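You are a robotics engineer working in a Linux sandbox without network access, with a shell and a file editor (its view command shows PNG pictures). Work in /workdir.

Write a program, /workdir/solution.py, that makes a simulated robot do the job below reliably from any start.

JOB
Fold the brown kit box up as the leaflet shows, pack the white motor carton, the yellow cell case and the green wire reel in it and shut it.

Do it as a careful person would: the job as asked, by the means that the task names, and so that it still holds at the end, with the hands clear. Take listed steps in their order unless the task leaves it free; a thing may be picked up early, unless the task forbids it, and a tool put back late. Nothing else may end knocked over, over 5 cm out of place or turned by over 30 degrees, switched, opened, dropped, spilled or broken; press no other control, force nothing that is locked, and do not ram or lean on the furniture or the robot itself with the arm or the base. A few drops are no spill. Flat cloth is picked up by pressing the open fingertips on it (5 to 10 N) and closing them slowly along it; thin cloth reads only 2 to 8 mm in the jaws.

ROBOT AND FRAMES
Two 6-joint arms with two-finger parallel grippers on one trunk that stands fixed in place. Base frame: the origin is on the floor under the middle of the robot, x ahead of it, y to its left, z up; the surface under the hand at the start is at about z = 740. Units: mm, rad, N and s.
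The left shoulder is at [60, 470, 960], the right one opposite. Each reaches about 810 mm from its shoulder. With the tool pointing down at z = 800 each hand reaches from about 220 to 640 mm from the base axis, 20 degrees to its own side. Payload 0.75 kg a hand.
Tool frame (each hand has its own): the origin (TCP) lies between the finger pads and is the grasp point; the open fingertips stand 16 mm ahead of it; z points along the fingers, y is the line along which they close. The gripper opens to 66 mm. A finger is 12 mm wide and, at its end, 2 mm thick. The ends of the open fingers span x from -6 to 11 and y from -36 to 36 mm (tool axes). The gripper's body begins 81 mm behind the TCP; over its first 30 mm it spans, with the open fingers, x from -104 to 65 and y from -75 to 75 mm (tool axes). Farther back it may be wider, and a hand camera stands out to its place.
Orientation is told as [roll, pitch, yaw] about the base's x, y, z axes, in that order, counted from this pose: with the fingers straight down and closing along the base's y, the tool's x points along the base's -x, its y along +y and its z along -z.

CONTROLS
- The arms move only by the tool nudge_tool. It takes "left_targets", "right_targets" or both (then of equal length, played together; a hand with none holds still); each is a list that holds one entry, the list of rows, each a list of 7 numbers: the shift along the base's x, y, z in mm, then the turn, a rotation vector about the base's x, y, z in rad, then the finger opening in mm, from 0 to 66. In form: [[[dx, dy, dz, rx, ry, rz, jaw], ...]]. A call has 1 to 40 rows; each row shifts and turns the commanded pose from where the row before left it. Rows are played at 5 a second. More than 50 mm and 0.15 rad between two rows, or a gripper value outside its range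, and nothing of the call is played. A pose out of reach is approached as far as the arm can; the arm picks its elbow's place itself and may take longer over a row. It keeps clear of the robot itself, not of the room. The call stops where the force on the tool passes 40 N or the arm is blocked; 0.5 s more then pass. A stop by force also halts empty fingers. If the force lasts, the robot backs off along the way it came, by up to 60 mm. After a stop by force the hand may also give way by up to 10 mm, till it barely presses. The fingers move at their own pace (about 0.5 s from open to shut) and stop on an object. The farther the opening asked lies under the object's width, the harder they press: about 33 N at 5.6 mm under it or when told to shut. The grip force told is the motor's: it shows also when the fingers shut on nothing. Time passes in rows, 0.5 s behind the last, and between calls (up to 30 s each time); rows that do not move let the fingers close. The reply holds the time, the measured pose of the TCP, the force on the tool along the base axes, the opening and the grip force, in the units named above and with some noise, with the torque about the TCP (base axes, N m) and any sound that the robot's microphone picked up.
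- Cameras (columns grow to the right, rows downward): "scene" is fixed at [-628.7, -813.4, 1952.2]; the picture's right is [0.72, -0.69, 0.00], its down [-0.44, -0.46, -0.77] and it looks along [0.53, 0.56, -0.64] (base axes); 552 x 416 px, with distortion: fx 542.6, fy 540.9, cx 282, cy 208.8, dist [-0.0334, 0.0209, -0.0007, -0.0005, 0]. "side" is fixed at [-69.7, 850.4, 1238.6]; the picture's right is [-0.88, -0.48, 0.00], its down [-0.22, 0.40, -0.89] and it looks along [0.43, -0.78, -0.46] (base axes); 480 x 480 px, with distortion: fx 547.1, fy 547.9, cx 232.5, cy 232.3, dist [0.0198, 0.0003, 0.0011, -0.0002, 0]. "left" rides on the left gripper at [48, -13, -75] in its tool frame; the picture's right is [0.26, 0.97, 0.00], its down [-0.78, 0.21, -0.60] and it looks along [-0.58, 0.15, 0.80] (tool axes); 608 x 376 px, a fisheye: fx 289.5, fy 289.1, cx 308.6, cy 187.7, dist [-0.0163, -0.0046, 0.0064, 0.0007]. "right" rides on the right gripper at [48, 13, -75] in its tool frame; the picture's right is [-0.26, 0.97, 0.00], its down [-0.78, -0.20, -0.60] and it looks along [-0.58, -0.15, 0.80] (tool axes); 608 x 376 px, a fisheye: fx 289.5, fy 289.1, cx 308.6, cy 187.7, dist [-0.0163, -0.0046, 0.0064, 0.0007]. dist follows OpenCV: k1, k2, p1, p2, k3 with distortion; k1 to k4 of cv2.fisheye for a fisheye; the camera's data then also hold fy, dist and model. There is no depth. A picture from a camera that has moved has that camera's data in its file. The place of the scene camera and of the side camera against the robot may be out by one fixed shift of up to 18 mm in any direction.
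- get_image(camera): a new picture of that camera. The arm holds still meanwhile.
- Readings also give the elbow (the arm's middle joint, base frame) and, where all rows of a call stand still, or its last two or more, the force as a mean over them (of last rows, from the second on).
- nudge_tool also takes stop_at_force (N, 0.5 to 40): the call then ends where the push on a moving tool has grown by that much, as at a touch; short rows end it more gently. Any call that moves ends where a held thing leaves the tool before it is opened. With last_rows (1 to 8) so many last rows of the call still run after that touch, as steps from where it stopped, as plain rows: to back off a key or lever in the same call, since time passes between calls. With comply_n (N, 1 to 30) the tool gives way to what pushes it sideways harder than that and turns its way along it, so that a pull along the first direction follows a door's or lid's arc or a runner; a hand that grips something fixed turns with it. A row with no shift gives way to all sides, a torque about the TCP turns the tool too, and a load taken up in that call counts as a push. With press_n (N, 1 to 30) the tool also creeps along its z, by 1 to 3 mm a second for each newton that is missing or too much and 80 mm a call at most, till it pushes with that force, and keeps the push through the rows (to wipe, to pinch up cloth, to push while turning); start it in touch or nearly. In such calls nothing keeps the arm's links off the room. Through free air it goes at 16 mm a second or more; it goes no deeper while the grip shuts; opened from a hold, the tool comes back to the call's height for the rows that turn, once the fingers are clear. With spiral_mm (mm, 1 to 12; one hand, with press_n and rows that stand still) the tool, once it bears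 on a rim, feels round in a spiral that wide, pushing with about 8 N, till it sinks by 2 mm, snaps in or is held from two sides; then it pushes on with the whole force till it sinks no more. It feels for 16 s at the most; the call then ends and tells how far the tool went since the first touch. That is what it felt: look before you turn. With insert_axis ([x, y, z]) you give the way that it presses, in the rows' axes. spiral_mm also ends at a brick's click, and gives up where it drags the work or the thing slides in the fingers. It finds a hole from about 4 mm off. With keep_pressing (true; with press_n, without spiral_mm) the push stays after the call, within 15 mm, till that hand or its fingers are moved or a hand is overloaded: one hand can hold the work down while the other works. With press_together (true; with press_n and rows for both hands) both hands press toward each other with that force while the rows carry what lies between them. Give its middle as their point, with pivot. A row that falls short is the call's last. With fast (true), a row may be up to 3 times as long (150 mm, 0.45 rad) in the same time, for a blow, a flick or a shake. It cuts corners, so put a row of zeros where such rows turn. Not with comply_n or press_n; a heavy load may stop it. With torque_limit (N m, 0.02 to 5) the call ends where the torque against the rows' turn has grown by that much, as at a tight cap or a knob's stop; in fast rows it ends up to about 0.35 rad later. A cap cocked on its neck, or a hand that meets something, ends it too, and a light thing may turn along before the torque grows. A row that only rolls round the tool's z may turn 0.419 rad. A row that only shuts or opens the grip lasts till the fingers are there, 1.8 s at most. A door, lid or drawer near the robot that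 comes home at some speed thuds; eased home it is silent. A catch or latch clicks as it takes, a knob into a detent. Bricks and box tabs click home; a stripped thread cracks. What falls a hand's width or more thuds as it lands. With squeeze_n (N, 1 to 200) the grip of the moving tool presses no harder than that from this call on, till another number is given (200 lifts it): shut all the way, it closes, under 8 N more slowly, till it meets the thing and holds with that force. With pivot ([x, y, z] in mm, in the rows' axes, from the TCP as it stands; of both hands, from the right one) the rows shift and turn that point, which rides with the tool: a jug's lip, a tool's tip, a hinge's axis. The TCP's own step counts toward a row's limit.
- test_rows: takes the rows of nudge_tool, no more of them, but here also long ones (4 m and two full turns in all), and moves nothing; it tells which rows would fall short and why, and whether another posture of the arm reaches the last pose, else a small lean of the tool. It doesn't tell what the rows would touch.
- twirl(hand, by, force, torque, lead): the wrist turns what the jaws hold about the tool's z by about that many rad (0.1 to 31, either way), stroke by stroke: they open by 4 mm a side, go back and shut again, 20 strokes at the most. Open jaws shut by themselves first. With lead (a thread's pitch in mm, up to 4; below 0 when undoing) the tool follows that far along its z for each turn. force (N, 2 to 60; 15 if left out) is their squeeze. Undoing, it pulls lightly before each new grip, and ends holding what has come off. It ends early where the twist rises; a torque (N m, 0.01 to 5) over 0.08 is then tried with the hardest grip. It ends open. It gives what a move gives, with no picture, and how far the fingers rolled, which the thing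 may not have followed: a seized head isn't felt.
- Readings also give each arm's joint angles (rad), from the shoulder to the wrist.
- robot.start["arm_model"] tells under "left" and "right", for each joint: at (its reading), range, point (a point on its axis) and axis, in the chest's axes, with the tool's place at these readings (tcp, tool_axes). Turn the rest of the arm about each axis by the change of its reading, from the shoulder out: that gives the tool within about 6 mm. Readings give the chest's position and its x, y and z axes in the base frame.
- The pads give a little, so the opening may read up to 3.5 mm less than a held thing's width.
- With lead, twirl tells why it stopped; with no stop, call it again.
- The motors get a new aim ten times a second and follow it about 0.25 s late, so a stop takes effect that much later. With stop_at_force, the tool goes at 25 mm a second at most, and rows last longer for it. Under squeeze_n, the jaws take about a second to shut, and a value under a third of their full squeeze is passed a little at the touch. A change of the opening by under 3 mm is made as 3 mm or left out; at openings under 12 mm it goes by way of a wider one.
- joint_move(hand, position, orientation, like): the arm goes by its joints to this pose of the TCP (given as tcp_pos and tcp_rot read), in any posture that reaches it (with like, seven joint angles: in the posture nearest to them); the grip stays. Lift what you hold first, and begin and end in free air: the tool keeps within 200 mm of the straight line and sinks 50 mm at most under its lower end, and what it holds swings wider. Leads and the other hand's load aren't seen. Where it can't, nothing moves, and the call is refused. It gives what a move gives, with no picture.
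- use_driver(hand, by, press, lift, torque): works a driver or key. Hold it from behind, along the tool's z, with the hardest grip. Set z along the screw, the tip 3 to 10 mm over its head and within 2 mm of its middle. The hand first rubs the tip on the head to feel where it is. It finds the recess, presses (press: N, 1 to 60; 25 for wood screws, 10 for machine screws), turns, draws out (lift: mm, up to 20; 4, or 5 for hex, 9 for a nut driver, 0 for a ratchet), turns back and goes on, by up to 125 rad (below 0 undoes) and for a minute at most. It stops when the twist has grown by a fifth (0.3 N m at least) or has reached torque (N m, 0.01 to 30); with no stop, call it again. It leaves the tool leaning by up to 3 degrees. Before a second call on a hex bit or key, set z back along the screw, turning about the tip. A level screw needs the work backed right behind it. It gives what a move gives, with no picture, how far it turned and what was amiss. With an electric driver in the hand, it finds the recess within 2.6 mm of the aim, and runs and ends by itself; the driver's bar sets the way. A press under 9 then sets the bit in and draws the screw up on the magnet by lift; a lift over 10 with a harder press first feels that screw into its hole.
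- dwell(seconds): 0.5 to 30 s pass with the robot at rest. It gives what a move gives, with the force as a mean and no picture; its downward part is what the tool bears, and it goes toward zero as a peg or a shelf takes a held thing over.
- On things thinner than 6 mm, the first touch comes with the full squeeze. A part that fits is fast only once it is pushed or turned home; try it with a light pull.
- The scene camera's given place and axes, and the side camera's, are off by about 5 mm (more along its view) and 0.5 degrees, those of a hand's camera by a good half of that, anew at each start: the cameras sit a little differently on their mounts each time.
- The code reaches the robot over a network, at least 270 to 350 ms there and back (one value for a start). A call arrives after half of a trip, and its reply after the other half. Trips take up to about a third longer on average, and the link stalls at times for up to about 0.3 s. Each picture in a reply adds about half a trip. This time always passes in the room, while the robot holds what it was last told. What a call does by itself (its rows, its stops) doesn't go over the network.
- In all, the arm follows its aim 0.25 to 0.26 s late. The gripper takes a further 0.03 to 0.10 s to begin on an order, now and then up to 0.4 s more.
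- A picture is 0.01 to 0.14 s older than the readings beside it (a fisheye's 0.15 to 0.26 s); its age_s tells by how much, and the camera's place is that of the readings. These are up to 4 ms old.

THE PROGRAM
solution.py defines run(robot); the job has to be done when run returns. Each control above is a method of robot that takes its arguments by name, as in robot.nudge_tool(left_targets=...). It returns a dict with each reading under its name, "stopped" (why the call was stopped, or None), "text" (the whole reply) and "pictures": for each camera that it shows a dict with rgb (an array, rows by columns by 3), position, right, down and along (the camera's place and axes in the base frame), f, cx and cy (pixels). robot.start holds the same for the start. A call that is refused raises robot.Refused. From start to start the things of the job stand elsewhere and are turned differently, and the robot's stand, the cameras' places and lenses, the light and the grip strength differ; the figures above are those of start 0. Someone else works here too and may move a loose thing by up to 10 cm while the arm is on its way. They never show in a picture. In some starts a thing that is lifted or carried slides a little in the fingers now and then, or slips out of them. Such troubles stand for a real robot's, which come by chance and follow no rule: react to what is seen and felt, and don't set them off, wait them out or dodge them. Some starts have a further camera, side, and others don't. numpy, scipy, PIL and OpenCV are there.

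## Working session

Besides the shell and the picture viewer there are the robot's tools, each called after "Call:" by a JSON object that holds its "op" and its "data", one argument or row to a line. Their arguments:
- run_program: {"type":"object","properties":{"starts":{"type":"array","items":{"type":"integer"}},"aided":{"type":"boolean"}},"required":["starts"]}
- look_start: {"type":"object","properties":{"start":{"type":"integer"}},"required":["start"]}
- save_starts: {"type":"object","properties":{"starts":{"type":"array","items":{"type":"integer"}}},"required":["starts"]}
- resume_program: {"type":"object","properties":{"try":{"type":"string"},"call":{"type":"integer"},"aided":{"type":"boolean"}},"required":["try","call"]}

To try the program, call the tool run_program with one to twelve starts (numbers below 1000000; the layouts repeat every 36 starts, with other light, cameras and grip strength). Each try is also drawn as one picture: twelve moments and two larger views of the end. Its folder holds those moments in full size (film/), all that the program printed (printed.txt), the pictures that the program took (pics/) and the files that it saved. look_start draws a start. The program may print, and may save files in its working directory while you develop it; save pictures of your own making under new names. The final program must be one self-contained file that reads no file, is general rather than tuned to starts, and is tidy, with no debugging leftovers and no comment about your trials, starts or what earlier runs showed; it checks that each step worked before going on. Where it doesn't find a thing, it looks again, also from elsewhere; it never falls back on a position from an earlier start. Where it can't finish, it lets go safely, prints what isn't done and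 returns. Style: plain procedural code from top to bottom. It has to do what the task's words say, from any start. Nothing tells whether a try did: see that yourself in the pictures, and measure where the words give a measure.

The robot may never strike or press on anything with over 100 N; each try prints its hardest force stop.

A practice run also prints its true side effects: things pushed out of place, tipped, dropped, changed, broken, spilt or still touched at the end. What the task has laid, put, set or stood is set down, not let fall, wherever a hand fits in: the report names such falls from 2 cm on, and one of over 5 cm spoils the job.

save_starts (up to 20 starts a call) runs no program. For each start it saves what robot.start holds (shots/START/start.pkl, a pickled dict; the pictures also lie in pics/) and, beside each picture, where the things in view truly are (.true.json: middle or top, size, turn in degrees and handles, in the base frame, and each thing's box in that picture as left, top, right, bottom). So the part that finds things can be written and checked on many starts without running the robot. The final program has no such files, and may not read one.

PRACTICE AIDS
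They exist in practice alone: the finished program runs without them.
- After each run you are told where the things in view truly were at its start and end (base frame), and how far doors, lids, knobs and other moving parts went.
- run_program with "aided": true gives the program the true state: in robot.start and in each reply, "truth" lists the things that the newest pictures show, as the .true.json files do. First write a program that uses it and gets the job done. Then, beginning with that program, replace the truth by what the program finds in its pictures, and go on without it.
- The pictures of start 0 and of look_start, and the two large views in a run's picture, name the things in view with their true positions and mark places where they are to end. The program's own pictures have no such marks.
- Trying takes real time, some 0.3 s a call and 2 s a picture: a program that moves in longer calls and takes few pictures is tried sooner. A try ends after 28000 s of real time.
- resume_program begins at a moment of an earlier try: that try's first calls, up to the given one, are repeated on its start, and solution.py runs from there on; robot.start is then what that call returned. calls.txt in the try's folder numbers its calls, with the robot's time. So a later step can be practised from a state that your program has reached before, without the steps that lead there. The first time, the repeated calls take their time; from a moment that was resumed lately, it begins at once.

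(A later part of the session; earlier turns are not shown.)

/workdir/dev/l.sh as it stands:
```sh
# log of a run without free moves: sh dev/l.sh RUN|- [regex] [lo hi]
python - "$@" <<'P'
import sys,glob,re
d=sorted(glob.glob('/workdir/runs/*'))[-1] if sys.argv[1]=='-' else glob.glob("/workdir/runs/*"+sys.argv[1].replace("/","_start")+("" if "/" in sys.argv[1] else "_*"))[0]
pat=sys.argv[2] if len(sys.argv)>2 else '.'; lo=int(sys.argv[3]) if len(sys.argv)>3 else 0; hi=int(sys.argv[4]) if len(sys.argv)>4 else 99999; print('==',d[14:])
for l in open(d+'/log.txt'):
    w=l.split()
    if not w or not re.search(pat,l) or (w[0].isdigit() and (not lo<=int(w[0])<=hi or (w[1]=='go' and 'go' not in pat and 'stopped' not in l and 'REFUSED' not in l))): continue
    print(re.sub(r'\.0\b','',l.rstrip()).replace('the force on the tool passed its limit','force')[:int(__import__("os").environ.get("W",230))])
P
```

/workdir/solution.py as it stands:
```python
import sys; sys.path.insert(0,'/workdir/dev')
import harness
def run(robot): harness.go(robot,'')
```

Call:
{"op": "run_program", "data": {
  "starts": [33,0,7,12,19,24,30,35],
  "aided": true
}}

```text
start 33: the program ran to its end; ended at 1428 s after 738 calls; force stops 2, the hardest at 40 N; side effects: none; picture: runs/129_start33/film.png
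truly, at the start (base frame, mm): brown kit box middle [442.0, 103.0, 741.0], turned 144.0 degrees; white motor carton middle [517.0, 388.0, 755.0], turned -101.0 degrees; brown kit box inside top [441.0, 102.0, 743.0], turned 144.0 degrees; yellow cell case middle [461.0, -284.0, 751.0], turned 27.0 degrees; green wire reel middle [378.0, 453.0, 754.0], turned 160.0 degrees; brown kit box back wall middle [374.0, 9.0, 741.0], turned to -0.0 degrees (shut 90.0, open 0.0); brown kit box lid middle [309.0, -80.0, 741.0], turned to 0.0 degrees (shut 90.0, open 0.0); brown kit box right back ear middle [285.0, 75.0, 741.0], turned to 0.0 degrees (shut 90.0, open 0.0); brown kit box left back ear middle [464.0, -56.0, 741.0], turned to 0.0 degrees (shut 90.0, open 0.0); brown kit box right lid wing middle [225.0, -24.0, 741.0], turned to 0.0 degrees (shut 90.0, open 0.0); brown kit box left lid wing middle [388.0, -143.0, 741.0], turned to 0.0 degrees (shut 90.0, open 0.0); brown kit box right side middle [352.0, 169.0, 741.0], turned to 0.0 degrees (shut 90.0, open 0.0); brown kit box left side middle [532.0, 38.0, 741.0], turned to 0.0 degrees (shut 90.0, open 0.0); brown kit box lid flap middle [246.0, -166.0, 741.0], turned to 0.0 degrees (shut 90.0, open 0.0); brown kit box right front ear middle [422.0, 264.0, 741.0], turned to -0.0 degrees (shut 90.0, open 0.0); brown kit box front wall middle [511.0, 197.0, 741.0], turned to -0.0 degrees (shut 90.0, open 0.0)
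truly, at the end (base frame, mm): brown kit box middle [464.0, 12.0, 741.0], turned 89.0 degrees; white motor carton middle [484.0, 41.0, 758.0], turned -2.0 degrees; brown kit box inside top [462.0, 12.0, 743.0], turned 89.0 degrees; yellow cell case middle [485.0, -22.0, 754.0], turned -2.0 degrees; green wire reel middle [414.0, 11.0, 757.0], turned 159.0 degrees; brown kit box right lid wing middle [465.0, 94.0, 773.0], turned to 88.0 degrees (shut 90.0, open 0.0); brown kit box right side middle [466.0, 98.0, 766.0], turned to 90.5 degrees (shut 90.0, open 0.0); brown kit box left lid wing middle [461.0, -71.0, 773.0], turned to 88.2 degrees (shut 90.0, open 0.0); brown kit box left side middle [462.0, -74.0, 766.0], turned to 91.0 degrees (shut 90.0, open 0.0); brown kit box right back ear middle [377.0, 73.0, 766.0], turned to 90.0 degrees (shut 90.0, open 0.0); brown kit box left back ear middle [374.0, -45.0, 765.0], turned to 90.0 degrees (shut 90.0, open 0.0); brown kit box lid middle [459.0, 12.0, 792.0], turned to 88.2 degrees (shut 90.0, open 0.0); brown kit box right front ear middle [554.0, 66.0, 766.0], turned to 89.6 degrees (shut 90.0, open 0.0); brown kit box left front ear middle [551.0, -48.0, 765.0], turned to 89.6 degrees (shut 90.0, open 0.0); brown kit box back wall middle [372.0, 14.0, 766.0], turned to 90.5 degrees (shut 90.0, open 0.0); brown kit box wall top middle [552.0, 9.0, 791.0], turned to 85.8 degrees (shut 90.0, open 0.0)
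truly, parts that move: brown kit box back wall turns from 90 (shut) to 0 (open) degrees: -0 at the start, -2.2 to 90.5 on the way, 90.5 at the end; brown kit box lid turns from 90 (shut) to 0 (open) degrees: 0 at the start, -1.1 to 88.5 on the way, 88.2 at the end; brown kit box right back ear turns from 90 (shut) to 0 (open) degrees: 0 at the start, -71.3 to 154.5 on the way, 90 at the end; brown kit box left back ear turns from 90 (shut) to 0 (open) degrees: 0 at the start, -73.7 to 155.8 on the way, 90 at the end; brown kit box right lid wing turns from 90 (shut) to 0 (open) degrees: 0 at the start, 0 to 128.6 on the way, 88 at the end; brown kit box left lid wing turns from 90 (shut) to 0 (open) degrees: 0 at the start, -0.1 to 128.3 on the way, 88.2 at the end; brown kit box right side turns from 90 (shut) to 0 (open) degrees: 0 at the start, 0 to 158.7 on the way, 90.5 at the end; brown kit box left side turns from 90 (shut) to 0 (open) degrees: 0 at the start, 0 to 159.5 on the way, 91 at the end
folding the side- panel: stopped in row 26 (right hand): the force on the tool passed its limit at 40 N (the readings are from after the stop); the commanded pose is now the measured one
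pressing the tabs home: stopped in row 3 (right hand): the force on the tool passed its limit at 40 N (the readings are from after the stop); the commanded pose is now the measured one
packing the motor carton: the motor carton is not in the fingers
The box is folded, packed and shut.

start 0: the program ran to its end; ended at 1221 s after 639 calls; force stops 2, the hardest at 40 N; side effects: none; picture: runs/129_start0/film.png
truly, at the start (base frame, mm): brown kit box middle [279.0, 133.0, 741.0], turned 180.0 degrees; white motor carton middle [361.0, 479.0, 755.0], turned -155.0 degrees; brown kit box inside top [279.0, 131.0, 743.0], turned 180.0 degrees; yellow cell case middle [301.0, -301.0, 751.0], turned -146.0 degrees; green wire reel middle [394.0, 368.0, 754.0], turned -99.0 degrees; brown kit box back wall middle [279.0, 16.0, 741.0], turned to -0.0 degrees (shut 90.0, open 0.0); brown kit box right back ear middle [168.0, 17.0, 741.0], turned to 0.0 degrees (shut 90.0, open 0.0); brown kit box left back ear middle [389.0, 17.0, 741.0], turned to 0.0 degrees (shut 90.0, open 0.0); brown kit box right side middle [168.0, 133.0, 741.0], turned to 0.0 degrees (shut 90.0, open 0.0); brown kit box left side middle [390.0, 133.0, 741.0], turned to 0.0 degrees (shut 90.0, open 0.0); brown kit box lid middle [278.0, -95.0, 741.0], turned to 0.0 degrees (shut 90.0, open 0.0); brown kit box right lid wing middle [177.0, -98.0, 741.0], turned to 0.0 degrees (shut 90.0, open 0.0); brown kit box left lid wing middle [379.0, -98.0, 741.0], turned to 0.0 degrees (shut 90.0, open 0.0); brown kit box front wall middle [279.0, 249.0, 741.0], turned to -0.0 degrees (shut 90.0, open 0.0); brown kit box wall top middle [279.0, 277.0, 741.0], turned to -0.0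 degrees (shut 90.0, open 0.0); brown kit box right front ear middle [168.0, 250.0, 741.0], turned to -0.0 degrees (shut 90.0, open 0.0)
truly, at the end (base frame, mm): brown kit box middle [453.0, 7.0, 741.0], turned 91.0 degrees; white motor carton middle [467.0, 39.0, 758.0], turned 1.0 degrees; brown kit box inside top [451.0, 7.0, 743.0], turned 91.0 degrees; yellow cell case middle [471.0, -26.0, 754.0], turned 1.0 degrees; green wire reel middle [400.0, 7.0, 757.0], turned -66.0 degrees; brown kit box right side middle [452.0, 93.0, 766.0], turned to 90.1 degrees (shut 90.0, open 0.0); brown kit box right lid wing middle [450.0, 90.0, 768.0], turned to 87.9 degrees (shut 90.0, open 0.0); brown kit box left side middle [454.0, -79.0, 766.0], turned to 91.3 degrees (shut 90.0, open 0.0); brown kit box left lid wing middle [452.0, -76.0, 768.0], turned to 88.1 degrees (shut 90.0, open 0.0); brown kit box left back ear middle [366.0, -53.0, 765.0], turned to 89.8 degrees (shut 90.0, open 0.0); brown kit box lid middle [448.0, 7.0, 787.0], turned to 91.8 degrees (shut 90.0, open 0.0); brown kit box left front ear middle [542.0, -48.0, 765.0], turned to 89.6 degrees (shut 90.0, open 0.0); brown kit box back wall middle [362.0, 6.0, 766.0], turned to 90.3 degrees (shut 90.0, open 0.0); brown kit box wall top middle [542.0, 8.0, 790.0], turned to 90.8 degrees (shut 90.0, open 0.0); brown kit box lid flap middle [532.0, 8.0, 764.0], turned to 94.2 degrees (shut 90.0, open 0.0); brown kit box inner wall middle [538.0, 8.0, 766.0], turned to 88.3 degrees (shut 90.0, open 0.0)
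truly, parts that move: brown kit box back wall turns from 90 (shut) to 0 (open) degrees: -0 at the start, -2.3 to 90.5 on the way, 90.3 at the end; brown kit box right back ear turns from 90 (shut) to 0 (open) degrees: 0 at the start, -74.2 to 154.2 on the way, 90 at the end; brown kit box left back ear turns from 90 (shut) to 0 (open) degrees: 0 at the start, -76.8 to 154.3 on the way, 89.8 at the end; brown kit box right side turns from 90 (shut) to 0 (open) degrees: 0 at the start, 0 to 159.6 on the way, 90.1 at the end; brown kit box left side turns from 90 (shut) to 0 (open) degrees: 0 at the start, 0 to 160.5 on the way, 91.3 at the end; brown kit box lid turns from 90 (shut) to 0 (open) degrees: 0 at the start, -1.2 to 91.8 on the way, 91.8 at the end; brown kit box right lid wing turns from 90 (shut) to 0 (open) degrees: 0 at the start, 0 to 99.2 on the way, 87.9 at the end; brown kit box left lid wing turns from 90 (shut) to 0 (open) degrees: 0 at the start, -0.2 to 128.3 on the way, 88.1 at the end
pressing the tabs home: stopped in row 3 (right hand): the force on the tool passed its limit at 40 N (the readings are from after the stop); the commanded pose is now the measured one
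pressing the tabs home: stopped in row 3 (right hand): the force on the tool passed its limit at 40 N (the readings are from after the stop); the commanded pose is now the measured one
The box is folded, packed and shut.

start 7: the program ran to its end; ended at 1318 s after 660 calls; force stops 0; side effects: none; picture: runs/129_start7/film.png
truly, at the start (base frame, mm): brown kit box middle [472.0, 63.0, 741.0], turned 149.0 degrees; white motor carton middle [691.0, 274.0, 755.0], turned -141.0 degrees; brown kit box inside top [471.0, 62.0, 743.0], turned 149.0 degrees; yellow cell case middle [391.0, -355.0, 751.0], turned 157.0 degrees; green wire reel middle [371.0, 304.0, 754.0], turned -40.0 degrees; brown kit box right front ear middle [438.0, 221.0, 741.0], turned to -0.0 degrees (shut 90.0, open 0.0); brown kit box right side middle [377.0, 120.0, 741.0], turned to 0.0 degrees (shut 90.0, open 0.0); brown kit box front wall middle [532.0, 163.0, 741.0], turned to -0.0 degrees (shut 90.0, open 0.0); brown kit box wall top middle [547.0, 187.0, 741.0], turned to -0.0 degrees (shut 90.0, open 0.0); brown kit box lid middle [355.0, -132.0, 741.0], turned to 0.0 degrees (shut 90.0, open 0.0); brown kit box inner wall middle [561.0, 210.0, 741.0], turned to 0.0 degrees (shut 90.0, open 0.0); brown kit box back wall middle [412.0, -37.0, 741.0], turned to -0.0 degrees (shut 90.0, open 0.0); brown kit box right lid wing middle [267.0, -82.0, 741.0], turned to 0.0 degrees (shut 90.0, open 0.0); brown kit box right back ear middle [317.0, 21.0, 741.0], turned to 0.0 degrees (shut 90.0, open 0.0); brown kit box left lid wing middle [440.0, -187.0, 741.0], turned to 0.0 degrees (shut 90.0, open 0.0); brown kit box left back ear middle [508.0, -93.0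, 741.0], turned to 0.0 degrees (shut 90.0, open 0.0)
truly, at the end (base frame, mm): brown kit box middle [462.0, 19.0, 741.0], turned 90.0 degrees; white motor carton middle [478.0, 45.0, 758.0], turned 179.0 degrees; brown kit box inside top [461.0, 19.0, 743.0], turned 90.0 degrees; yellow cell case middle [480.0, -16.0, 754.0], turned -1.0 degrees; green wire reel middle [408.0, 18.0, 757.0], turned -25.0 degrees; brown kit box right side middle [463.0, 106.0, 766.0], turned to 89.6 degrees (shut 90.0, open 0.0); brown kit box right lid wing middle [461.0, 102.0, 768.0], turned to 87.8 degrees (shut 90.0, open 0.0); brown kit box left side middle [462.0, -67.0, 766.0], turned to 91.1 degrees (shut 90.0, open 0.0); brown kit box left lid wing middle [459.0, -64.0, 768.0], turned to 88.1 degrees (shut 90.0, open 0.0); brown kit box right back ear middle [375.0, 79.0, 766.0], turned to 89.7 degrees (shut 90.0, open 0.0); brown kit box left back ear middle [374.0, -39.0, 765.0], turned to 89.7 degrees (shut 90.0, open 0.0); brown kit box right front ear middle [551.0, 76.0, 766.0], turned to 89.6 degrees (shut 90.0, open 0.0); brown kit box lid middle [458.0, 19.0, 787.0], turned to 91.9 degrees (shut 90.0, open 0.0); brown kit box left front ear middle [550.0, -38.0, 765.0], turned to 89.6 degrees (shut 90.0, open 0.0); brown kit box back wall middle [371.0, 20.0, 766.0], turned to 90.2 degrees (shut 90.0, open 0.0); brown kit box wall top middle [551.0, 18.0, 791.0], turned to 90.3 degrees (shut 90.0, open 0.0)
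truly, parts that move: brown kit box right front ear turns from 90 (shut) to 0 (open) degrees: -0 at the start, -71.4 to 154.3 on the way, 89.6 at the end; brown kit box right side turns from 90 (shut) to 0 (open) degrees: 0 at the start, 0 to 158.7 on the way, 89.6 at the end; brown kit box front wall turns from 90 (shut) to 0 (open) degrees: -0 at the start, -7.9 to 90.7 on the way, 89.4 at the end; brown kit box wall top turns from 90 (shut) to 0 (open) degrees: -0 at the start, -0.1 to 94.3 on the way, 90.3 at the end; brown kit box lid turns from 90 (shut) to 0 (open) degrees: 0 at the start, -1.2 to 91.9 on the way, 91.9 at the end; brown kit box inner wall turns from 90 (shut) to 0 (open) degrees: 0 at the start, 0 to 139.7 on the way, 88.9 at the end; brown kit box back wall turns from 90 (shut) to 0 (open) degrees: -0 at the start, -2.3 to 90.5 on the way, 90.2 at the end; brown kit box right lid wing turns from 90 (shut) to 0 (open) degrees: 0 at the start, 0 to 129.5 on the way, 87.8 at the end
The box is folded, packed and shut.

start 12: the program ran to its end; ended at 1231 s after 631 calls; force stops 0; side effects: none; picture: runs/129_start12/film.png
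truly, at the start (base frame, mm): brown kit box middle [484.0, 14.0, 741.0], turned 177.0 degrees; white motor carton middle [549.0, 335.0, 755.0], turned 42.0 degrees; brown kit box inside top [484.0, 13.0, 743.0], turned 177.0 degrees; yellow cell case middle [427.0, -408.0, 751.0], turned 103.0 degrees; green wire reel middle [350.0, 328.0, 754.0], turned -59.0 degrees; brown kit box right front ear middle [380.0, 137.0, 741.0], turned to -0.0 degrees (shut 90.0, open 0.0); brown kit box inner wall middle [494.0, 186.0, 741.0], turned to 0.0 degrees (shut 90.0, open 0.0); brown kit box wall top middle [492.0, 158.0, 741.0], turned to -0.0 degrees (shut 90.0, open 0.0); brown kit box front wall middle [491.0, 130.0, 741.0], turned to -0.0 degrees (shut 90.0, open 0.0); brown kit box right back ear middle [367.0, -95.0, 741.0], turned to 0.0 degrees (shut 90.0, open 0.0); brown kit box right lid wing middle [371.0, -211.0, 741.0], turned to 0.0 degrees (shut 90.0, open 0.0); brown kit box right side middle [373.0, 20.0, 741.0], turned to 0.0 degrees (shut 90.0, open 0.0); brown kit box back wall middle [478.0, -102.0, 741.0], turned to -0.0 degrees (shut 90.0, open 0.0); brown kit box left front ear middle [602.0, 126.0, 741.0], turned to -0.0 degrees (shut 90.0, open 0.0); brown kit box lid middle [472.0, -213.0, 741.0], turned to 0.0 degrees (shut 90.0, open 0.0); brown kit box lid flap middle [467.0, -319.0, 741.0], turned to 0.0 degrees (shut 90.0, open 0.0)
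truly, at the end (base frame, mm): brown kit box middle [455.0, 10.0, 741.0], turned 90.0 degrees; white motor carton middle [475.0, 43.0, 758.0], turned 180.0 degrees; brown kit box inside top [454.0, 10.0, 743.0], turned 90.0 degrees; yellow cell case middle [472.0, -22.0, 754.0], turned 179.0 degrees; green wire reel middle [402.0, 12.0, 757.0], turned -44.0 degrees; brown kit box right lid wing middle [455.0, 93.0, 773.0], turned to 88.1 degrees (shut 90.0, open 0.0); brown kit box right side middle [456.0, 97.0, 766.0], turned to 90.7 degrees (shut 90.0, open 0.0); brown kit box left lid wing middle [454.0, -72.0, 773.0], turned to 88.2 degrees (shut 90.0, open 0.0); brown kit box left side middle [455.0, -76.0, 766.0], turned to 91.2 degrees (shut 90.0, open 0.0); brown kit box right back ear middle [368.0, 70.0, 766.0], turned to 90.0 degrees (shut 90.0, open 0.0); brown kit box left back ear middle [367.0, -47.0, 765.0], turned to 90.0 degrees (shut 90.0, open 0.0); brown kit box lid middle [451.0, 10.0, 792.0], turned to 88.2 degrees (shut 90.0, open 0.0); brown kit box right front ear middle [544.0, 67.0, 766.0], turned to 89.6 degrees (shut 90.0, open 0.0); brown kit box left front ear middle [543.0, -47.0, 765.0], turned to 89.6 degrees (shut 90.0, open 0.0); brown kit box back wall middle [364.0, 11.0, 766.0], turned to 90.5 degrees (shut 90.0, open 0.0); brown kit box wall top middle [544.0, 10.0, 791.0], turned to 87.1 degrees (shut 90.0, open 0.0)
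truly, parts that move: brown kit box right front ear turns from 90 (shut) to 0 (open) degrees: -0 at the start, -73.6 to 154.5 on the way, 89.6 at the end; brown kit box inner wall turns from 90 (shut) to 0 (open) degrees: 0 at the start, 0 to 140.2 on the way, 92.1 at the end; brown kit box wall top turns from 90 (shut) to 0 (open) degrees: -0 at the start, -0.1 to 90.4 on the way, 87.1 at the end; brown kit box front wall turns from 90 (shut) to 0 (open) degrees: -0 at the start, -9.4 to 90.7 on the way, 89.4 at the end; brown kit box right back ear turns from 90 (shut) to 0 (open) degrees: 0 at the start, -73.5 to 154 on the way, 90 at the end; brown kit box right lid wing turns from 90 (shut) to 0 (open) degrees: 0 at the start, 0 to 129.4 on the way, 88.1 at the end; brown kit box right side turns from 90 (shut) to 0 (open) degrees: 0 at the start, 0 to 159.4 on the way, 90.7 at the end; brown kit box back wall turns from 90 (shut) to 0 (open) degrees: -0 at the start, -2.2 to 90.5 on the way, 90.5 at the end
The box is folded, packed and shut.

start 19: the program ran to its end; ended at 1219 s after 633 calls; force stops 0; side effects: none; picture: runs/129_start19/film.png
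truly, at the start (base frame, mm): brown kit box middle [347.0, 132.0, 741.0], turned -177.0 degrees; white motor carton middle [327.0, 372.0, 755.0], turned 163.0 degrees; brown kit box inside top [347.0, 130.0, 743.0], turned -177.0 degrees; yellow cell case middle [319.0, -289.0, 751.0], turned 30.0 degrees; green wire reel middle [347.0, 499.0, 754.0], turned 62.0 degrees; brown kit box right back ear middle [241.0, 11.0, 741.0], turned to 0.0 degrees (shut 90.0, open 0.0); brown kit box back wall middle [352.0, 16.0, 741.0], turned to -0.0 degrees (shut 90.0, open 0.0); brown kit box right lid wing middle [257.0, -103.0, 741.0], turned to 0.0 degrees (shut 90.0, open 0.0); brown kit box lid middle [358.0, -95.0, 741.0], turned to 0.0 degrees (shut 90.0, open 0.0); brown kit box inner wall middle [339.0, 303.0, 741.0], turned to 0.0 degrees (shut 90.0, open 0.0); brown kit box right side middle [236.0, 126.0, 741.0], turned to 0.0 degrees (shut 90.0, open 0.0); brown kit box wall top middle [340.0, 276.0, 741.0], turned to -0.0 degrees (shut 90.0, open 0.0); brown kit box left back ear middle [463.0, 21.0, 741.0], turned to 0.0 degrees (shut 90.0, open 0.0); brown kit box front wall middle [341.0, 248.0, 741.0], turned to -0.0 degrees (shut 90.0, open 0.0); brown kit box left lid wing middle [459.0, -94.0, 741.0], turned to 0.0 degrees (shut 90.0, open 0.0); brown kit box left front ear middle [452.0, 254.0, 741.0], turned to -0.0 degrees (shut 90.0, open 0.0)
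truly, at the end (base frame, mm): brown kit box middle [459.0, 17.0, 741.0], turned 93.0 degrees; white motor carton middle [472.0, 48.0, 758.0], turned 3.0 degrees; brown kit box inside top [457.0, 17.0, 743.0], turned 93.0 degrees; yellow cell case middle [475.0, -15.0, 754.0], turned -177.0 degrees; green wire reel middle [402.0, 14.0, 757.0], turned 65.0 degrees; brown kit box right side middle [454.0, 103.0, 766.0], turned to 90.5 degrees (shut 90.0, open 0.0); brown kit box right lid wing middle [452.0, 100.0, 769.0], turned to 87.9 degrees (shut 90.0, open 0.0); brown kit box left lid wing middle [461.0, -66.0, 769.0], turned to 88.1 degrees (shut 90.0, open 0.0); brown kit box left side middle [463.0, -69.0, 766.0], turned to 91.3 degrees (shut 90.0, open 0.0); brown kit box left back ear middle [374.0, -46.0, 765.0], turned to 89.6 degrees (shut 90.0, open 0.0); brown kit box right back ear middle [367.0, 71.0, 766.0], turned to 89.6 degrees (shut 90.0, open 0.0); brown kit box right front ear middle [544.0, 79.0, 766.0], turned to 89.6 degrees (shut 90.0, open 0.0); brown kit box lid middle [454.0, 17.0, 788.0], turned to 91.7 degrees (shut 90.0, open 0.0); brown kit box left front ear middle [550.0, -35.0, 765.0], turned to 89.6 degrees (shut 90.0, open 0.0); brown kit box back wall middle [367.0, 12.0, 766.0], turned to 90.1 degrees (shut 90.0, open 0.0); brown kit box wall top middle [547.0, 22.0, 791.0], turned to 87.4 degrees (shut 90.0, open 0.0)
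truly, parts that move: brown kit box right back ear turns from 90 (shut) to 0 (open) degrees: 0 at the start, -74.5 to 154.6 on the way, 89.6 at the end; brown kit box back wall turns from 90 (shut) to 0 (open) degrees: -0 at the start, -2.4 to 90.5 on the way, 90.1 at the end; brown kit box right lid wing turns from 90 (shut) to 0 (open) degrees: 0 at the start, 0 to 129.3 on the way, 87.9 at the end; brown kit box lid turns from 90 (shut) to 0 (open) degrees: 0 at the start, -1.2 to 91.8 on the way, 91.7 at the end; brown kit box inner wall turns from 90 (shut) to 0 (open) degrees: 0 at the start, 0 to 140.1 on the way, 91.7 at the end; brown kit box right side turns from 90 (shut) to 0 (open) degrees: 0 at the start, 0 to 159.7 on the way, 90.5 at the end; brown kit box wall top turns from 90 (shut) to 0 (open) degrees: -0 at the start, -0.1 to 90 on the way, 87.4 at the end; brown kit box left back ear turns from 90 (shut) to 0 (open) degrees: 0 at the start, -74.8 to 154.5 on the way, 89.6 at the end
The box is folded, packed and shut.

start 24: the program ran to its end; ended at 1346 s after 711 calls; force stops 2, the hardest at 43 N; side effects: none; picture: runs/129_start24/film.png
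truly, at the start (base frame, mm): brown kit box middle [381.0, 131.0, 741.0], turned -165.0 degrees; white motor carton middle [327.0, 343.0, 755.0], turned -169.0 degrees; brown kit box inside top [382.0, 130.0, 743.0], turned -165.0 degrees; yellow cell case middle [473.0, -378.0, 751.0], turned 140.0 degrees; green wire reel middle [436.0, 473.0, 754.0], turned -85.0 degrees; brown kit box right back ear middle [303.0, -9.0, 741.0], turned to 0.0 degrees (shut 90.0, open 0.0); brown kit box back wall middle [411.0, 19.0, 741.0], turned to 0.0 degrees (shut 90.0, open 0.0); brown kit box right lid wing middle [342.0, -117.0, 741.0], turned to 0.0 degrees (shut 90.0, open 0.0); brown kit box lid middle [439.0, -88.0, 741.0], turned to 0.0 degrees (shut 90.0, open 0.0); brown kit box right side middle [274.0, 103.0, 741.0], turned to 0.0 degrees (shut 90.0, open 0.0); brown kit box left back ear middle [518.0, 48.0, 741.0], turned to 0.0 degrees (shut 90.0, open 0.0); brown kit box left lid wing middle [538.0, -66.0, 741.0], turned to 0.0 degrees (shut 90.0, open 0.0); brown kit box lid flap middle [466.0, -191.0, 741.0], turned to 0.0 degrees (shut 90.0, open 0.0); brown kit box left front ear middle [459.0, 273.0, 741.0], turned to -0.0 degrees (shut 90.0, open 0.0); brown kit box inner wall middle [338.0, 297.0, 741.0], turned to -0.0 degrees (shut 90.0, open 0.0); brown kit box wall top middle [345.0, 271.0, 741.0], turned to -0.0 degrees (shut 90.0, open 0.0)
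truly, at the end (base frame, mm): brown kit box middle [506.0, -6.0, 741.0], turned 74.0 degrees; white motor carton middle [528.0, 21.0, 758.0], turned -16.0 degrees; brown kit box inside top [504.0, -6.0, 743.0], turned 74.0 degrees; yellow cell case middle [509.0, -42.0, 754.0], turned 164.0 degrees; green wire reel middle [444.0, 6.0, 757.0], turned -98.0 degrees; brown kit box left lid wing middle [484.0, -86.0, 792.0], turned to 89.2 degrees (shut 90.0, open 0.0); brown kit box left side middle [482.0, -89.0, 766.0], turned to 91.2 degrees (shut 90.0, open 0.0); brown kit box right back ear middle [437.0, 74.0, 766.0], turned to 89.8 degrees (shut 90.0, open 0.0); brown kit box right lid wing middle [529.0, 73.0, 792.0], turned to 88.3 degrees (shut 90.0, open 0.0); brown kit box left back ear middle [405.0, -38.0, 765.0], turned to 89.8 degrees (shut 90.0, open 0.0); brown kit box right side middle [529.0, 77.0, 766.0], turned to 90.4 degrees (shut 90.0, open 0.0); brown kit box lid middle [499.0, -4.0, 810.0], turned to 76.4 degrees (shut 90.0, open 0.0); brown kit box left front ear middle [576.0, -85.0, 765.0], turned to 89.6 degrees (shut 90.0, open 0.0); brown kit box back wall middle [418.0, 19.0, 766.0], turned to 90.3 degrees (shut 90.0, open 0.0); brown kit box lid flap middle [583.0, -28.0, 810.0], turned to 93.6 degrees (shut 90.0, open 0.0); brown kit box wall top middle [591.0, -30.0, 790.0], turned to 93.8 degrees (shut 90.0, open 0.0)
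truly, parts that move: brown kit box right back ear turns from 90 (shut) to 0 (open) degrees: 0 at the start, -73.2 to 155.1 on the way, 89.8 at the end; brown kit box back wall turns from 90 (shut) to 0 (open) degrees: 0 at the start, -2.3 to 90.5 on the way, 90.3 at the end; brown kit box right lid wing turns from 90 (shut) to 0 (open) degrees: 0 at the start, 0 to 129.2 on the way, 88.3 at the end; brown kit box lid turns from 90 (shut) to 0 (open) degrees: 0 at the start, -1.2 to 79.3 on the way, 76.4 at the end; brown kit box right side turns from 90 (shut) to 0 (open) degrees: 0 at the start, 0 to 159.4 on the way, 90.4 at the end; brown kit box left back ear turns from 90 (shut) to 0 (open) degrees: 0 at the start, -75.6 to 155.1 on the way, 89.8 at the end; brown kit box left lid wing turns from 90 (shut) to 0 (open) degrees: 0 at the start, 0 to 129.1 on the way, 89.2 at the end; brown kit box lid flap turns from 90 (shut) to 0 (open) degrees: 0 at the start, 0 to 144.4 on the way, 93.6 at the end
shutting the lid: stopped in row 7 (left hand): the force on the tool passed its limit at 41 N (the readings are from after the stop); the commanded pose is now the measured one
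shutting the lid: the left hand cannot reach the place
shutting the lid: stopped in row 7 (left hand): the force on the tool passed its limit at 43 N (the readings are from after the stop); the commanded pose is now the measured one
shutting the lid: the left hand cannot reach the place
shutting the lid: the left hand cannot reach the place
shutting the lid: the left hand cannot reach the place
Not done: shutting the lid did not work.

start 30: the program ran to its end; ended at 1226 s after 661 calls; force stops 1, the hardest at 40 N; side effects: none; picture: runs/129_start30/film.png
truly, at the start (base frame, mm): brown kit box middle [390.0, 44.0, 741.0], turned 36.0 degrees; white motor carton middle [285.0, 465.0, 755.0], turned 108.0 degrees; brown kit box inside top [389.0, 46.0, 743.0], turned 36.0 degrees; yellow cell case middle [504.0, -372.0, 751.0], turned -100.0 degrees; green wire reel middle [511.0, 374.0, 754.0], turned 61.0 degrees; brown kit box left side middle [300.0, -21.0, 741.0], turned to 0.0 degrees (shut 90.0, open 0.0); brown kit box left front ear middle [368.0, -116.0, 741.0], turned to -0.0 degrees (shut 90.0, open 0.0); brown kit box front wall middle [458.0, -50.0, 741.0], turned to -0.0 degrees (shut 90.0, open 0.0); brown kit box right lid wing middle [337.0, 291.0, 741.0], turned to 0.0 degrees (shut 90.0, open 0.0); brown kit box wall top middle [474.0, -72.0, 741.0], turned to -0.0 degrees (shut 90.0, open 0.0); brown kit box right back ear middle [412.0, 203.0, 741.0], turned to 0.0 degrees (shut 90.0, open 0.0); brown kit box inner wall middle [490.0, -95.0, 741.0], turned to -0.0 degrees (shut 90.0, open 0.0); brown kit box left back ear middle [232.0, 73.0, 741.0], turned to 0.0 degrees (shut 90.0, open 0.0); brown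 kit box back wall middle [322.0, 139.0, 741.0], turned to -0.0 degrees (shut 90.0, open 0.0); brown kit box right side middle [480.0, 110.0, 741.0], turned to -0.0 degrees (shut 90.0, open 0.0); brown kit box right front ear middle [548.0, 14.0, 741.0], turned to -0.0 degrees (shut 90.0, open 0.0)
truly, at the end (base frame, mm): brown kit box middle [457.0, -15.0, 741.0], turned 89.0 degrees; white motor carton middle [470.0, 16.0, 758.0], turned -1.0 degrees; brown kit box inside top [455.0, -15.0, 743.0], turned 89.0 degrees; yellow cell case middle [475.0, -47.0, 754.0], turned -1.0 degrees; green wire reel middle [402.0, -14.0, 757.0], turned 75.0 degrees; brown kit box left lid wing middle [453.0, -97.0, 769.0], turned to 88.0 degrees (shut 90.0, open 0.0); brown kit box left side middle [455.0, -101.0, 766.0], turned to 90.5 degrees (shut 90.0, open 0.0); brown kit box right lid wing middle [456.0, 68.0, 769.0], turned to 88.1 degrees (shut 90.0, open 0.0); brown kit box right side middle [458.0, 71.0, 766.0], turned to 91.2 degrees (shut 90.0, open 0.0); brown kit box left back ear middle [367.0, -72.0, 766.0], turned to 89.6 degrees (shut 90.0, open 0.0); brown kit box right back ear middle [370.0, 45.0, 765.0], turned to 90.0 degrees (shut 90.0, open 0.0); brown kit box left front ear middle [544.0, -73.0, 766.0], turned to 89.6 degrees (shut 90.0, open 0.0); brown kit box lid middle [452.0, -15.0, 788.0], turned to 91.7 degrees (shut 90.0, open 0.0); brown kit box right front ear middle [546.0, 40.0, 765.0], turned to 89.6 degrees (shut 90.0, open 0.0); brown kit box back wall middle [365.0, -13.0, 766.0], turned to 89.9 degrees (shut 90.0, open 0.0); brown kit box wall top middle [545.0, -16.0, 790.0], turned to 90.9 degrees (shut 90.0, open 0.0)
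truly, parts that move: brown kit box left side turns from 90 (shut) to 0 (open) degrees: 0 at the start, 0 to 160 on the way, 90.5 at the end; brown kit box left front ear turns from 90 (shut) to 0 (open) degrees: -0 at the start, -75.5 to 154.5 on the way, 89.6 at the end; brown kit box front wall turns from 90 (shut) to 0 (open) degrees: -0 at the start, -4.7 to 90.7 on the way, 89.4 at the end; brown kit box right lid wing turns from 90 (shut) to 0 (open) degrees: 0 at the start, 0 to 128.7 on the way, 88.1 at the end; brown kit box wall top turns from 90 (shut) to 0 (open) degrees: -0 at the start, -0 to 95 on the way, 90.9 at the end; brown kit box right back ear turns from 90 (shut) to 0 (open) degrees: 0 at the start, -75.5 to 158.3 on the way, 90 at the end; brown kit box inner wall turns from 90 (shut) to 0 (open) degrees: -0 at the start, -0 to 138.7 on the way, 88.3 at the end; brown kit box left back ear turns from 90 (shut) to 0 (open) degrees: 0 at the start, -75.4 to 154.8 on the way, 89.6 at the end
pressing the tabs home: stopped in row 3 (left hand): the force on the tool passed its limit at 40 N (the readings are from after the stop); the commanded pose is now the measured one
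The box is folded, packed and shut.

start 35: the program ran to its end; ended at 1492 s after 772 calls; force stops 0; side effects: none; picture: runs/129_start35/film.png
truly, at the start (base frame, mm): brown kit box middle [448.0, -92.0, 741.0], turned 25.0 degrees; white motor carton middle [588.0, 508.0, 755.0], turned -163.0 degrees; brown kit box inside top [448.0, -90.0, 743.0], turned 25.0 degrees; yellow cell case middle [533.0, -349.0, 751.0], turned 58.0 degrees; green wire reel middle [360.0, 354.0, 754.0], turned 59.0 degrees; brown kit box left side middle [348.0, -139.0, 741.0], turned to 0.0 degrees (shut 90.0, open 0.0); brown kit box left back ear middle [299.0, -34.0, 741.0], turned to 0.0 degrees (shut 90.0, open 0.0); brown kit box back wall middle [399.0, 13.0, 741.0], turned to -0.0 degrees (shut 90.0, open 0.0); brown kit box left front ear middle [398.0, -245.0, 741.0], turned to -0.0 degrees (shut 90.0, open 0.0); brown kit box lid middle [352.0, 114.0, 741.0], turned to 0.0 degrees (shut 90.0, open 0.0); brown kit box left lid wing middle [259.0, 74.0, 741.0], turned to 0.0 degrees (shut 90.0, open 0.0); brown kit box lid flap middle [307.0, 210.0, 741.0], turned to 0.0 degrees (shut 90.0, open 0.0); brown kit box front wall middle [498.0, -197.0, 741.0], turned to -0.0 degrees (shut 90.0, open 0.0); brown kit box right lid wing middle [442.0, 160.0, 741.0], turned to 0.0 degrees (shut 90.0, open 0.0); brown kit box right side middle [549.0, -45.0, 741.0], turned to 0.0 degrees (shut 90.0, open 0.0); brown kit box wall top middle [510.0, -222.0, 741.0], turned to -0.0 degrees (shut 90.0, open 0.0)
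truly, at the end (base frame, mm): brown kit box middle [467.0, -18.0, 741.0], turned 89.0 degrees; white motor carton middle [487.0, 12.0, 758.0], turned 179.0 degrees; brown kit box inside top [465.0, -18.0, 743.0], turned 89.0 degrees; yellow cell case middle [485.0, -52.0, 754.0], turned 179.0 degrees; green wire reel middle [414.0, -18.0, 757.0], turned 58.0 degrees; brown kit box left side middle [466.0, -104.0, 766.0], turned to 90.7 degrees (shut 90.0, open 0.0); brown kit box left lid wing middle [464.0, -100.0, 768.0], turned to 88.0 degrees (shut 90.0, open 0.0); brown kit box right side middle [468.0, 68.0, 766.0], turned to 91.2 degrees (shut 90.0, open 0.0); brown kit box right lid wing middle [465.0, 65.0, 768.0], turned to 88.1 degrees (shut 90.0, open 0.0); brown kit box left back ear middle [378.0, -76.0, 766.0], turned to 89.7 degrees (shut 90.0, open 0.0); brown kit box right back ear middle [379.0, 42.0, 765.0], turned to 89.7 degrees (shut 90.0, open 0.0); brown kit box left front ear middle [555.0, -76.0, 766.0], turned to 89.6 degrees (shut 90.0, open 0.0); brown kit box lid middle [462.0, -18.0, 787.0], turned to 92.0 degrees (shut 90.0, open 0.0); brown kit box right front ear middle [556.0, 38.0, 765.0], turned to 89.6 degrees (shut 90.0, open 0.0); brown kit box back wall middle [375.0, -17.0, 766.0], turned to 90.2 degrees (shut 90.0, open 0.0); brown kit box wall top middle [555.0, -19.0, 791.0], turned to 87.3 degrees (shut 90.0, open 0.0)
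truly, parts that move: brown kit box left side turns from 90 (shut) to 0 (open) degrees: 0 at the start, 0 to 159.4 on the way, 90.7 at the end; brown kit box left back ear turns from 90 (shut) to 0 (open) degrees: 0 at the start, -73.3 to 154.5 on the way, 89.7 at the end; brown kit box back wall turns from 90 (shut) to 0 (open) degrees: -0 at the start, -2.2 to 90.5 on the way, 90.2 at the end; brown kit box left front ear turns from 90 (shut) to 0 (open) degrees: -0 at the start, -73.4 to 154.4 on the way, 89.6 at the end; brown kit box lid turns from 90 (shut) to 0 (open) degrees: 0 at the start, -1.1 to 92.1 on the way, 92 at the end; brown kit box left lid wing turns from 90 (shut) to 0 (open) degrees: 0 at the start, 0 to 128.9 on the way, 88 at the end; brown kit box lid flap turns from 90 (shut) to 0 (open) degrees: 0 at the start, 0 to 172 on the way, 101.8 at the end; brown kit box front wall turns from 90 (shut) to 0 (open) degrees: -0 at the start, -5.2 to 90.7 on the way, 89.4 at the end
folding the side- panel: the side- panel slipped from the fingers
The box is folded, packed and shut.
```

```bash
cd /workdir; cp good_121.py solution.py; for s in 24 33 12 19; do W=400 sh dev/l.sh 129/$s "LOOK.*back=|lower_lid|tuck|press_shut|TEST|REFUSED" | awk '/raise_lid/{f=1} 1' | sed -E 's/ (side|fear|bear)[+-]=[-0-9\/?]+//g; s/ front=[0-9\/?]+//; s/ inner=[0-9\/?]+//' | grep -v "LOOK ()" | cut -c1-170 | head -24; done
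```

```text
== 129_start24
410 LOOK ('back',) [408.7 59 180.4] err [4.5 3.3 0.6] top=92/91 back=43/41 lid=9/17 wing+=5/0 wing-=5/0
447 LOOK ('back', 'wing+') [413.6 -25 121] err [5 4.8 0.6] top=92/91 back=39/40 lid=16/15 wing+=73/73
474 LOOK ('back', 'flap') [435.9 -37.8 115.3] err [4.7 4.7 0.5] top=92/91 back=38/36 lid=15/16 flap=85/84 wing+=72/73
511 LOOK ('back', 'wing-') [415.8 -23.1 121] err [4.5 4.6 0.7] top=92/91 back=42/41 lid=14/15 flap=85/84 wing+=72/73 wing-=75/73
597 lower_lid:1397 l [82.4 47.4 112] d[1 0.8 -2.7] r[0.3 -0.1 -0.3] F[5 5 2] g60.1 | r [-80.9 45.8 113.8] d[0.5 -0.9 -0.9] r[-0.2 -0.1 0.3] F[-5 5 3] g59.6
599 lower_lid:1398 l [59 46.8 113.6] d[1.6 0.1 -1] r[0.2 -0.2 0.1] F[9 5 3] g60.3 | r [-58 46.2 114.7] d[-0.6 -0.4 0.1] r[-0.2 -0.1 0] F[-10 5 4] g60.1
601 lower_lid:1399 l [56.5 21 86.1] d[-0.9 -0.1 1.2] r[-0.2 0.4 0] F[9 7 3] g60.3 | r [-56.3 21 86.7] d[1.1 -0.1 1.8] r[-0.1 -0.6 0.2] F[-7 8 2] g60.1
603 lower_lid:1401 l [105.2 -6.7 119.8] d[-1.1 -0.5 1.8] r[-0.2 0.4 0.2] F[-6 -10 -3] g60.1 | r [-105.5 -7.5 120.6] d[0.8 -1.4 2.7] r[-0.2 -0.7 -0.1] F[6 -9 -3] g59.6
611 LOOK ('back',) [453.5 9.6 89.2] err [5.3 4.6 0.9] top=92/91? back=90/90 lid=69/68 flap=85/84 wing+=90/88 wing-=90/90
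615 tuck_flap:1417 l [36.8 -62.8 81] d[-5.2 -4.8 25.6] r[-0.7 1.9 0.8] F[6 5 28] g65.9
617 tuck_flap:1422 l [41.1 -70 128.4] d[-0.9 0 3] r[-0.1 0.2 0.3] F[0 2 -4] g65.7
625 LOOK ('back',) [459.4 3.4 88.4] err [5.4 4.9 1.2] top=92/91? back=89/90 lid=78/76 flap=85/94 wing+=89/88 wing-=90/90
629 tuck_flap:1417 l [37.4 -69.9 91.9] d[-4.6 -11.9 36.5] r[-4 2.1 -0.6] F[8 12 24] g65.7
631 tuck_flap:1422 l [42.7 -69.3 126.9] d[0.7 0.7 1.5] r[0.2 0.1 -0.2] F[2 2 -4] g65.9
639 LOOK ('back',) [473.8 6.9 83.1] err [5.1 5 1.3] top=92/91? back=87/90 lid=81/76 flap=85/94 wing+=59/88 wing-=64/89
643 press_shut:1433 l [36.1 -69 84.8] d[-3.9 -7 31.8] r[-2.3 1.9 -0.1] F[11 18 26] g0
645 press_shut:1436 l [37.7 -63.9 84.9] d[-2.3 -1.9 4.9] r[-0.5 0.6 0.1] F[1 2 -3] g0
649 press_shut:1433 l [33.2 -92.5 91.7] d[-6.8 -6.5 38.7] r[-2.7 1.9 -0.3] F[-1 -2 0] g0 stopped in row 7 (left hand): force at 41 N (the readings
659 LOOK ('back',) [489.1 1.1 78.6] err [5.2 5.4 1.3] top=92/93 back=88/90 lid=80/77 flap=85/93 wing+=90/88 wing-=85/89
667 LOOK ('back',) [489.1 1.1 78.6] err [5.4 5.3 1.3] top=92/93 back=87/90 lid=80/77 flap=85/93 wing+=91/88 wing-=84/89
671 press_shut:1433 l [36 -69.6 85.3] d[-4 -7.6 32.3] r[-2.2 1.8 0.2] F[8 13 27] g0
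673 press_shut:1436 l [37.7 -64.4 86.5] d[-2.3 -2.4 6.5] r[-0.5 0.4 -0.1] F[-1 -2 -4] g0
677 press_shut:1433 l [36.2 -93.7 90.3] d[-3.8 -7.7 37.3] r[-2.1 1.7 0.2] F[1 0 3] g0 stopped in row 7 (left hand): force at 43 N (the readings
== 129_start33
438 LOOK ('back',) [418.1 57.8 181.3] err [-0.3 3.2 0] top=93/86 back=47/41 lid=5/17
475 LOOK ('back', 'wing+') [425.4 -22.2 122.6] err [-0.7 3.3 -0.1] top=93/86 back=39/39 lid=14/13 wing+=71/73 wing-=-4/0
500 LOOK ('back', 'flap') [468.4 -48.1 112.3] err [-1 3 -0.1] top=93/86 back=36/37 lid=18/17 flap=3/7 wing+=70/73
537 LOOK ('back', 'flap') [468.6 -53.7 110.5] err [-1.1 3.4 0.1] top=93/86 back=36/37 lid=18/17 flap=90/9 wing+=70/73 wing-=-3/1
574 LOOK ('back', 'wing-') [423.8 -23.1 122.1] err [-1 3.2 -0.2] top=93/86 back=43/40 lid=14/17 flap=90/9 wing+=70/72 wing-=72/72
685 lower_lid:1397 l [81 47.6 114.5] d[-0.4 1 -0.2] r[-0.3 -0 -0.5] F[4 6 3] g60.1 | r [-82 46.2 114.5] d[-0.6 -0.4 -0.1] r[-0.1 0.1 0.1] F[-4 5 3] g59.6
687 lower_lid:1398 l [57.6 46.5 114.7] d[0.2 -0.2 0.1] r[-0.5 0.1 -0] F[7 4 2] g60.5 | r [-56.9 46.7 115.4] d[0.5 0.1 0.8] r[-0.1 0.3 0.3] F[-9 5 2] g60.3
689 lower_lid:1399 l [57.2 22.5 85.8] d[-0.2 1.3 0.9] r[-0.4 0.4 -0.3] F[8 8 1] g60.9 | r [-56.8 20.4 88.4] d[0.7 -0.8 3.6] r[-0.5 -0.6 0.1] F[-8 6 1] g60.1
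691 lower_lid:1401 l [105.9 -7 120.4] d[-0.4 -0.9 2.4] r[-0.2 0.2 0.3] F[-5 -10 -4] g59.8 | r [-105.8 -7.5 122.9] d[0.5 -1.4 4.9] r[-0.5 -0.6 0.1] F[5 -10 -3] g59.6
699 LOOK ('back',) [462.2 12.4 88.9] err [-0.3 3.7 0.3] top=93/86? back=89/90 lid=71/68 flap=90/9 wing+=90/89 wing-=92/89
703 tuck_flap:1417 l [41.3 -57.3 57.7] d[-0.7 0.7 2.3] r[-0.2 -0 -0.3] F[5 9 12] g65.9
705 tuck_flap:1422 l [41.4 -71 128.3] d[-0.6 -1 2.9] r[-0 0.5 0.4] F[-0 1 -5] g65.9
713 LOOK ('back',) [463.3 11.7 88.6] err [-1.6 3.3 0.4] top=93/86 back=91/90 lid=90/88 flap=90/9? wing+=89/88 wing-=74/88
717 press_shut:1433 l [38.5 -61.1 53.3] d[-1.5 0.9 0.3] r[-0.1 -0.1 -0.4] F[5 9 12] g0
719 press_shut:1436 l [38.7 -61.5 82] d[-1.3 0.5 2] r[-0.2 0 0] F[-0 -0 -5] g0
723 press_shut:1433 l [42 -87.2 53.7] d[2 -1.2 0.7] r[-0.6 -1 -0.6] F[5 13 23] g0
725 press_shut:1436 l [41.1 -87.9 83.3] d[1.1 -1.9 3.3] r[-0.3 0.2 0.2] F[0 1 -4] g0
733 LOOK ('back',) [463.8 11.7 88.6] err [-1.7 3.3 0.3] top=93/86 back=90/90 lid=90/88 flap=90/9? wing+=89/88 wing-=74/88
== 129_start12
393 LOOK ('back',) [412.9 60.2 181.7] err [2.5 1.7 0.1] top=89/87 back=42/40 lid=13/17 wing-=7/0
430 LOOK ('back', 'wing+') [417.2 -21.7 121.6] err [2.2 3 0.1] top=89/87 back=38/40 lid=18/15 wing+=75/73 wing-=3/0
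455 LOOK ('back', 'flap') [458 -45.7 111.7] err [1.8 3.3 0.3] top=89/87 back=36/37 lid=17/16 flap=95/10 wing+=72/73
492 LOOK ('back', 'wing-') [418.2 -20.3 121.2] err [2 2.9 0.2] top=89/87 back=44/41 lid=13/17 flap=95/10 wing+=47/73 wing-=73/73
578 lower_lid:1397 l [82.6 48 112.8] d[1.2 1.3 -1.8] r[0.2 0.1 -0.2] F[4 6 3] g59.6 | r [-81.5 47.5 114.5] d[-0.1 0.9 -0.1] r[-0 0.1 0.2] F[-5 8 2] g59.6
580 lower_lid:1398 l [58.6 46.8 113.6] d[1.2 0.2 -1] r[-0.1 0 0.1] F[9 5 3] g60.3 | r [-57.8 45.7 113.1] d[-0.3 -0.9 -1.6] r[-0.1 0 -0.2] F[-9 6 3] g60.1
582 lower_lid:1399 l [57 20.9 85.8] d[-0.5 -0.3 1] r[-0.2 0.4 0.1] F[10 7 3] g60.1 | r [-55.9 21 86.5] d[1.5 -0.1 1.6] r[-0.6 -0.3 0.3] F[-8 9 2] g60.3
584 lower_lid:1401 l [104.3 -5.8 119.1] d[-2 0.3 1.1] r[-0.2 0.4 -0] F[-5 -10 -3] g59.6 | r [-105.1 -8 120.1] d[1.2 -1.8 2.1] r[-0.2 -0.4 -0.3] F[7 -10 -3] g59.6
592 LOOK ('back',) [455.4 10.5 89.6] err [3 3 0.2] top=89/87? back=89/90 lid=70/68 flap=95/10 wing+=90/89 wing-=91/90
596 tuck_flap:1417 l [41.9 -57.7 56.7] d[-0.1 0.3 1.3] r[-0.3 0.1 -0.2] F[0 3 10] g66
598 tuck_flap:1422 l [40.7 -70.1 127.5] d[-1.3 -0.1 2.1] r[-0.3 0.4 0.2] F[0 1 -4] g65.6
606 LOOK ('back',) [455.2 10.5 89.6] err [1.6 1.7 0.3] top=89/87 back=91/90 lid=89/88 flap=95/10? wing+=89/88 wing-=75/88
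610 press_shut:1433 l [38.6 -62.3 53.1] d[-1.4 -0.3 0.1] r[-0.5 -0.1 -0.4] F[-1 -3 14] g0
612 press_shut:1436 l [37.6 -63 83.1] d[-2.4 -1 3.1] r[-0.3 0.2 -0.1] F[0 1 -5] g0
616 press_shut:1433 l [40.9 -86.7 53] d[0.9 -0.7 -0] r[-0.6 -0.8 -0.5] F[2 7 24] g0
618 press_shut:1436 l [40.8 -87.2 83.2] d[0.8 -1.2 3.2] r[-0.5 0.1 0.1] F[1 1 -4] g0
626 LOOK ('back',) [455.4 10.3 89.6] err [1.6 2.1 0.2] top=89/87 back=90/90 lid=90/88 flap=95/10? wing+=73/88 wing-=76/88
== 129_start19
395 LOOK ('back',) [417.8 62 181.8] err [-0.4 -3.6 -0.3] top=89/87 back=40/40 lid=16/17 wing+=4/0 wing-=6/0
432 LOOK ('back', 'wing+') [424.3 -19.7 123.3] err [-1 -2.8 -0.6] top=89/87 back=39/40 lid=17/16 wing+=71/73
457 LOOK ('back', 'flap') [436 -24.4 121.3] err [-1.3 -2.5 -0.4] top=89/87 back=40/40 lid=18/17 flap=89/91 wing+=71/73
494 LOOK ('back', 'wing-') [421.5 -15 122.6] err [-1.4 -2.4 -0.3] top=89/87 back=42/41 lid=17/17 flap=89/91 wing+=71/73 wing-=69/73
580 lower_lid:1397 l [82.1 46.1 115.5] d[0.7 -0.5 0.8] r[-0.1 -0 -0.2] F[4 6 3] g60.5 | r [-80.5 46.4 111.8] d[0.9 -0.2 -2.9] r[-0.1 -0.3 0.3] F[-6 6 3] g59.5
582 lower_lid:1398 l [57.8 45.9 114.7] d[0.4 -0.7 0] r[0.2 -0.1 -0] F[10 5 3] g60.8 | r [-57.8 46.6 111.2] d[-0.3 -0 -3.4] r[0.1 -0.2 -0.2] F[-9 4 3] g60.1
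584 lower_lid:1399 l [57.2 20.8 86.8] d[-0.2 -0.3 2] r[-0.2 0.4 0.2] F[7 7 2] g60.8 | r [-54.8 21.5 85.4] d[2.7 0.3 0.5] r[-0.4 -0.5 0.2] F[-10 9 3] g60.1
586 lower_lid:1401 l [105.9 -6.5 117.4] d[-0.4 -0.3 -0.6] r[-0.2 0.6 -0.1] F[-6 -11 -3] g60.5 | r [-104.2 -5.8 119.2] d[2.1 0.3 1.2] r[-0.2 -0.7 0.2] F[6 -11 -3] g59.5
594 LOOK ('back',) [459.9 16.1 92.6] err [-0.3 -2.7 -0.1] top=89/86? back=90/90 lid=70/68 flap=89/91 wing+=90/88 wing-=91/90
598 tuck_flap:1417 l [42.1 -57.4 55.1] d[0.1 0.6 -0.3] r[-0.5 -0.4 -0.4] F[4 8 8] g66
600 tuck_flap:1422 l [43.2 -70.5 127.5] d[1.2 -0.5 2.1] r[0.1 0.3 0.4] F[-1 1 -5] g66
608 LOOK ('back',) [458.7 17 93.2] err [-0.8 -3.2 -0.3] top=89/86 back=90/90 lid=92/90 flap=89/91? wing+=76/88 wing-=78/88
612 press_shut:1433 l [41.7 -60.5 45.7] d[1.7 1.5 -7.3] r[-0.1 -0.7 -0.4] F[-2 -4 8] g0
614 press_shut:1436 l [37.5 -62.5 81.7] d[-2.5 -0.5 1.7] r[-0.2 0.3 -0] F[-0 0 -4] g0
618 press_shut:1433 l [42.6 -87.3 50.9] d[2.6 -1.3 -2.1] r[-0.5 -0.8 -0.2] F[-10 -11 27] g0
620 press_shut:1436 l [41.1 -89.7 81.8] d[1.1 -3.7 1.8] r[-0.3 0.2 0.1] F[-0 1 -4] g0
628 LOOK ('back',) [458.6 17 93.2] err [-2.2 -2.8 -0.1] top=89/87 back=91/90 lid=91/92 flap=89/91? wing+=78/88 wing-=78/88
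```

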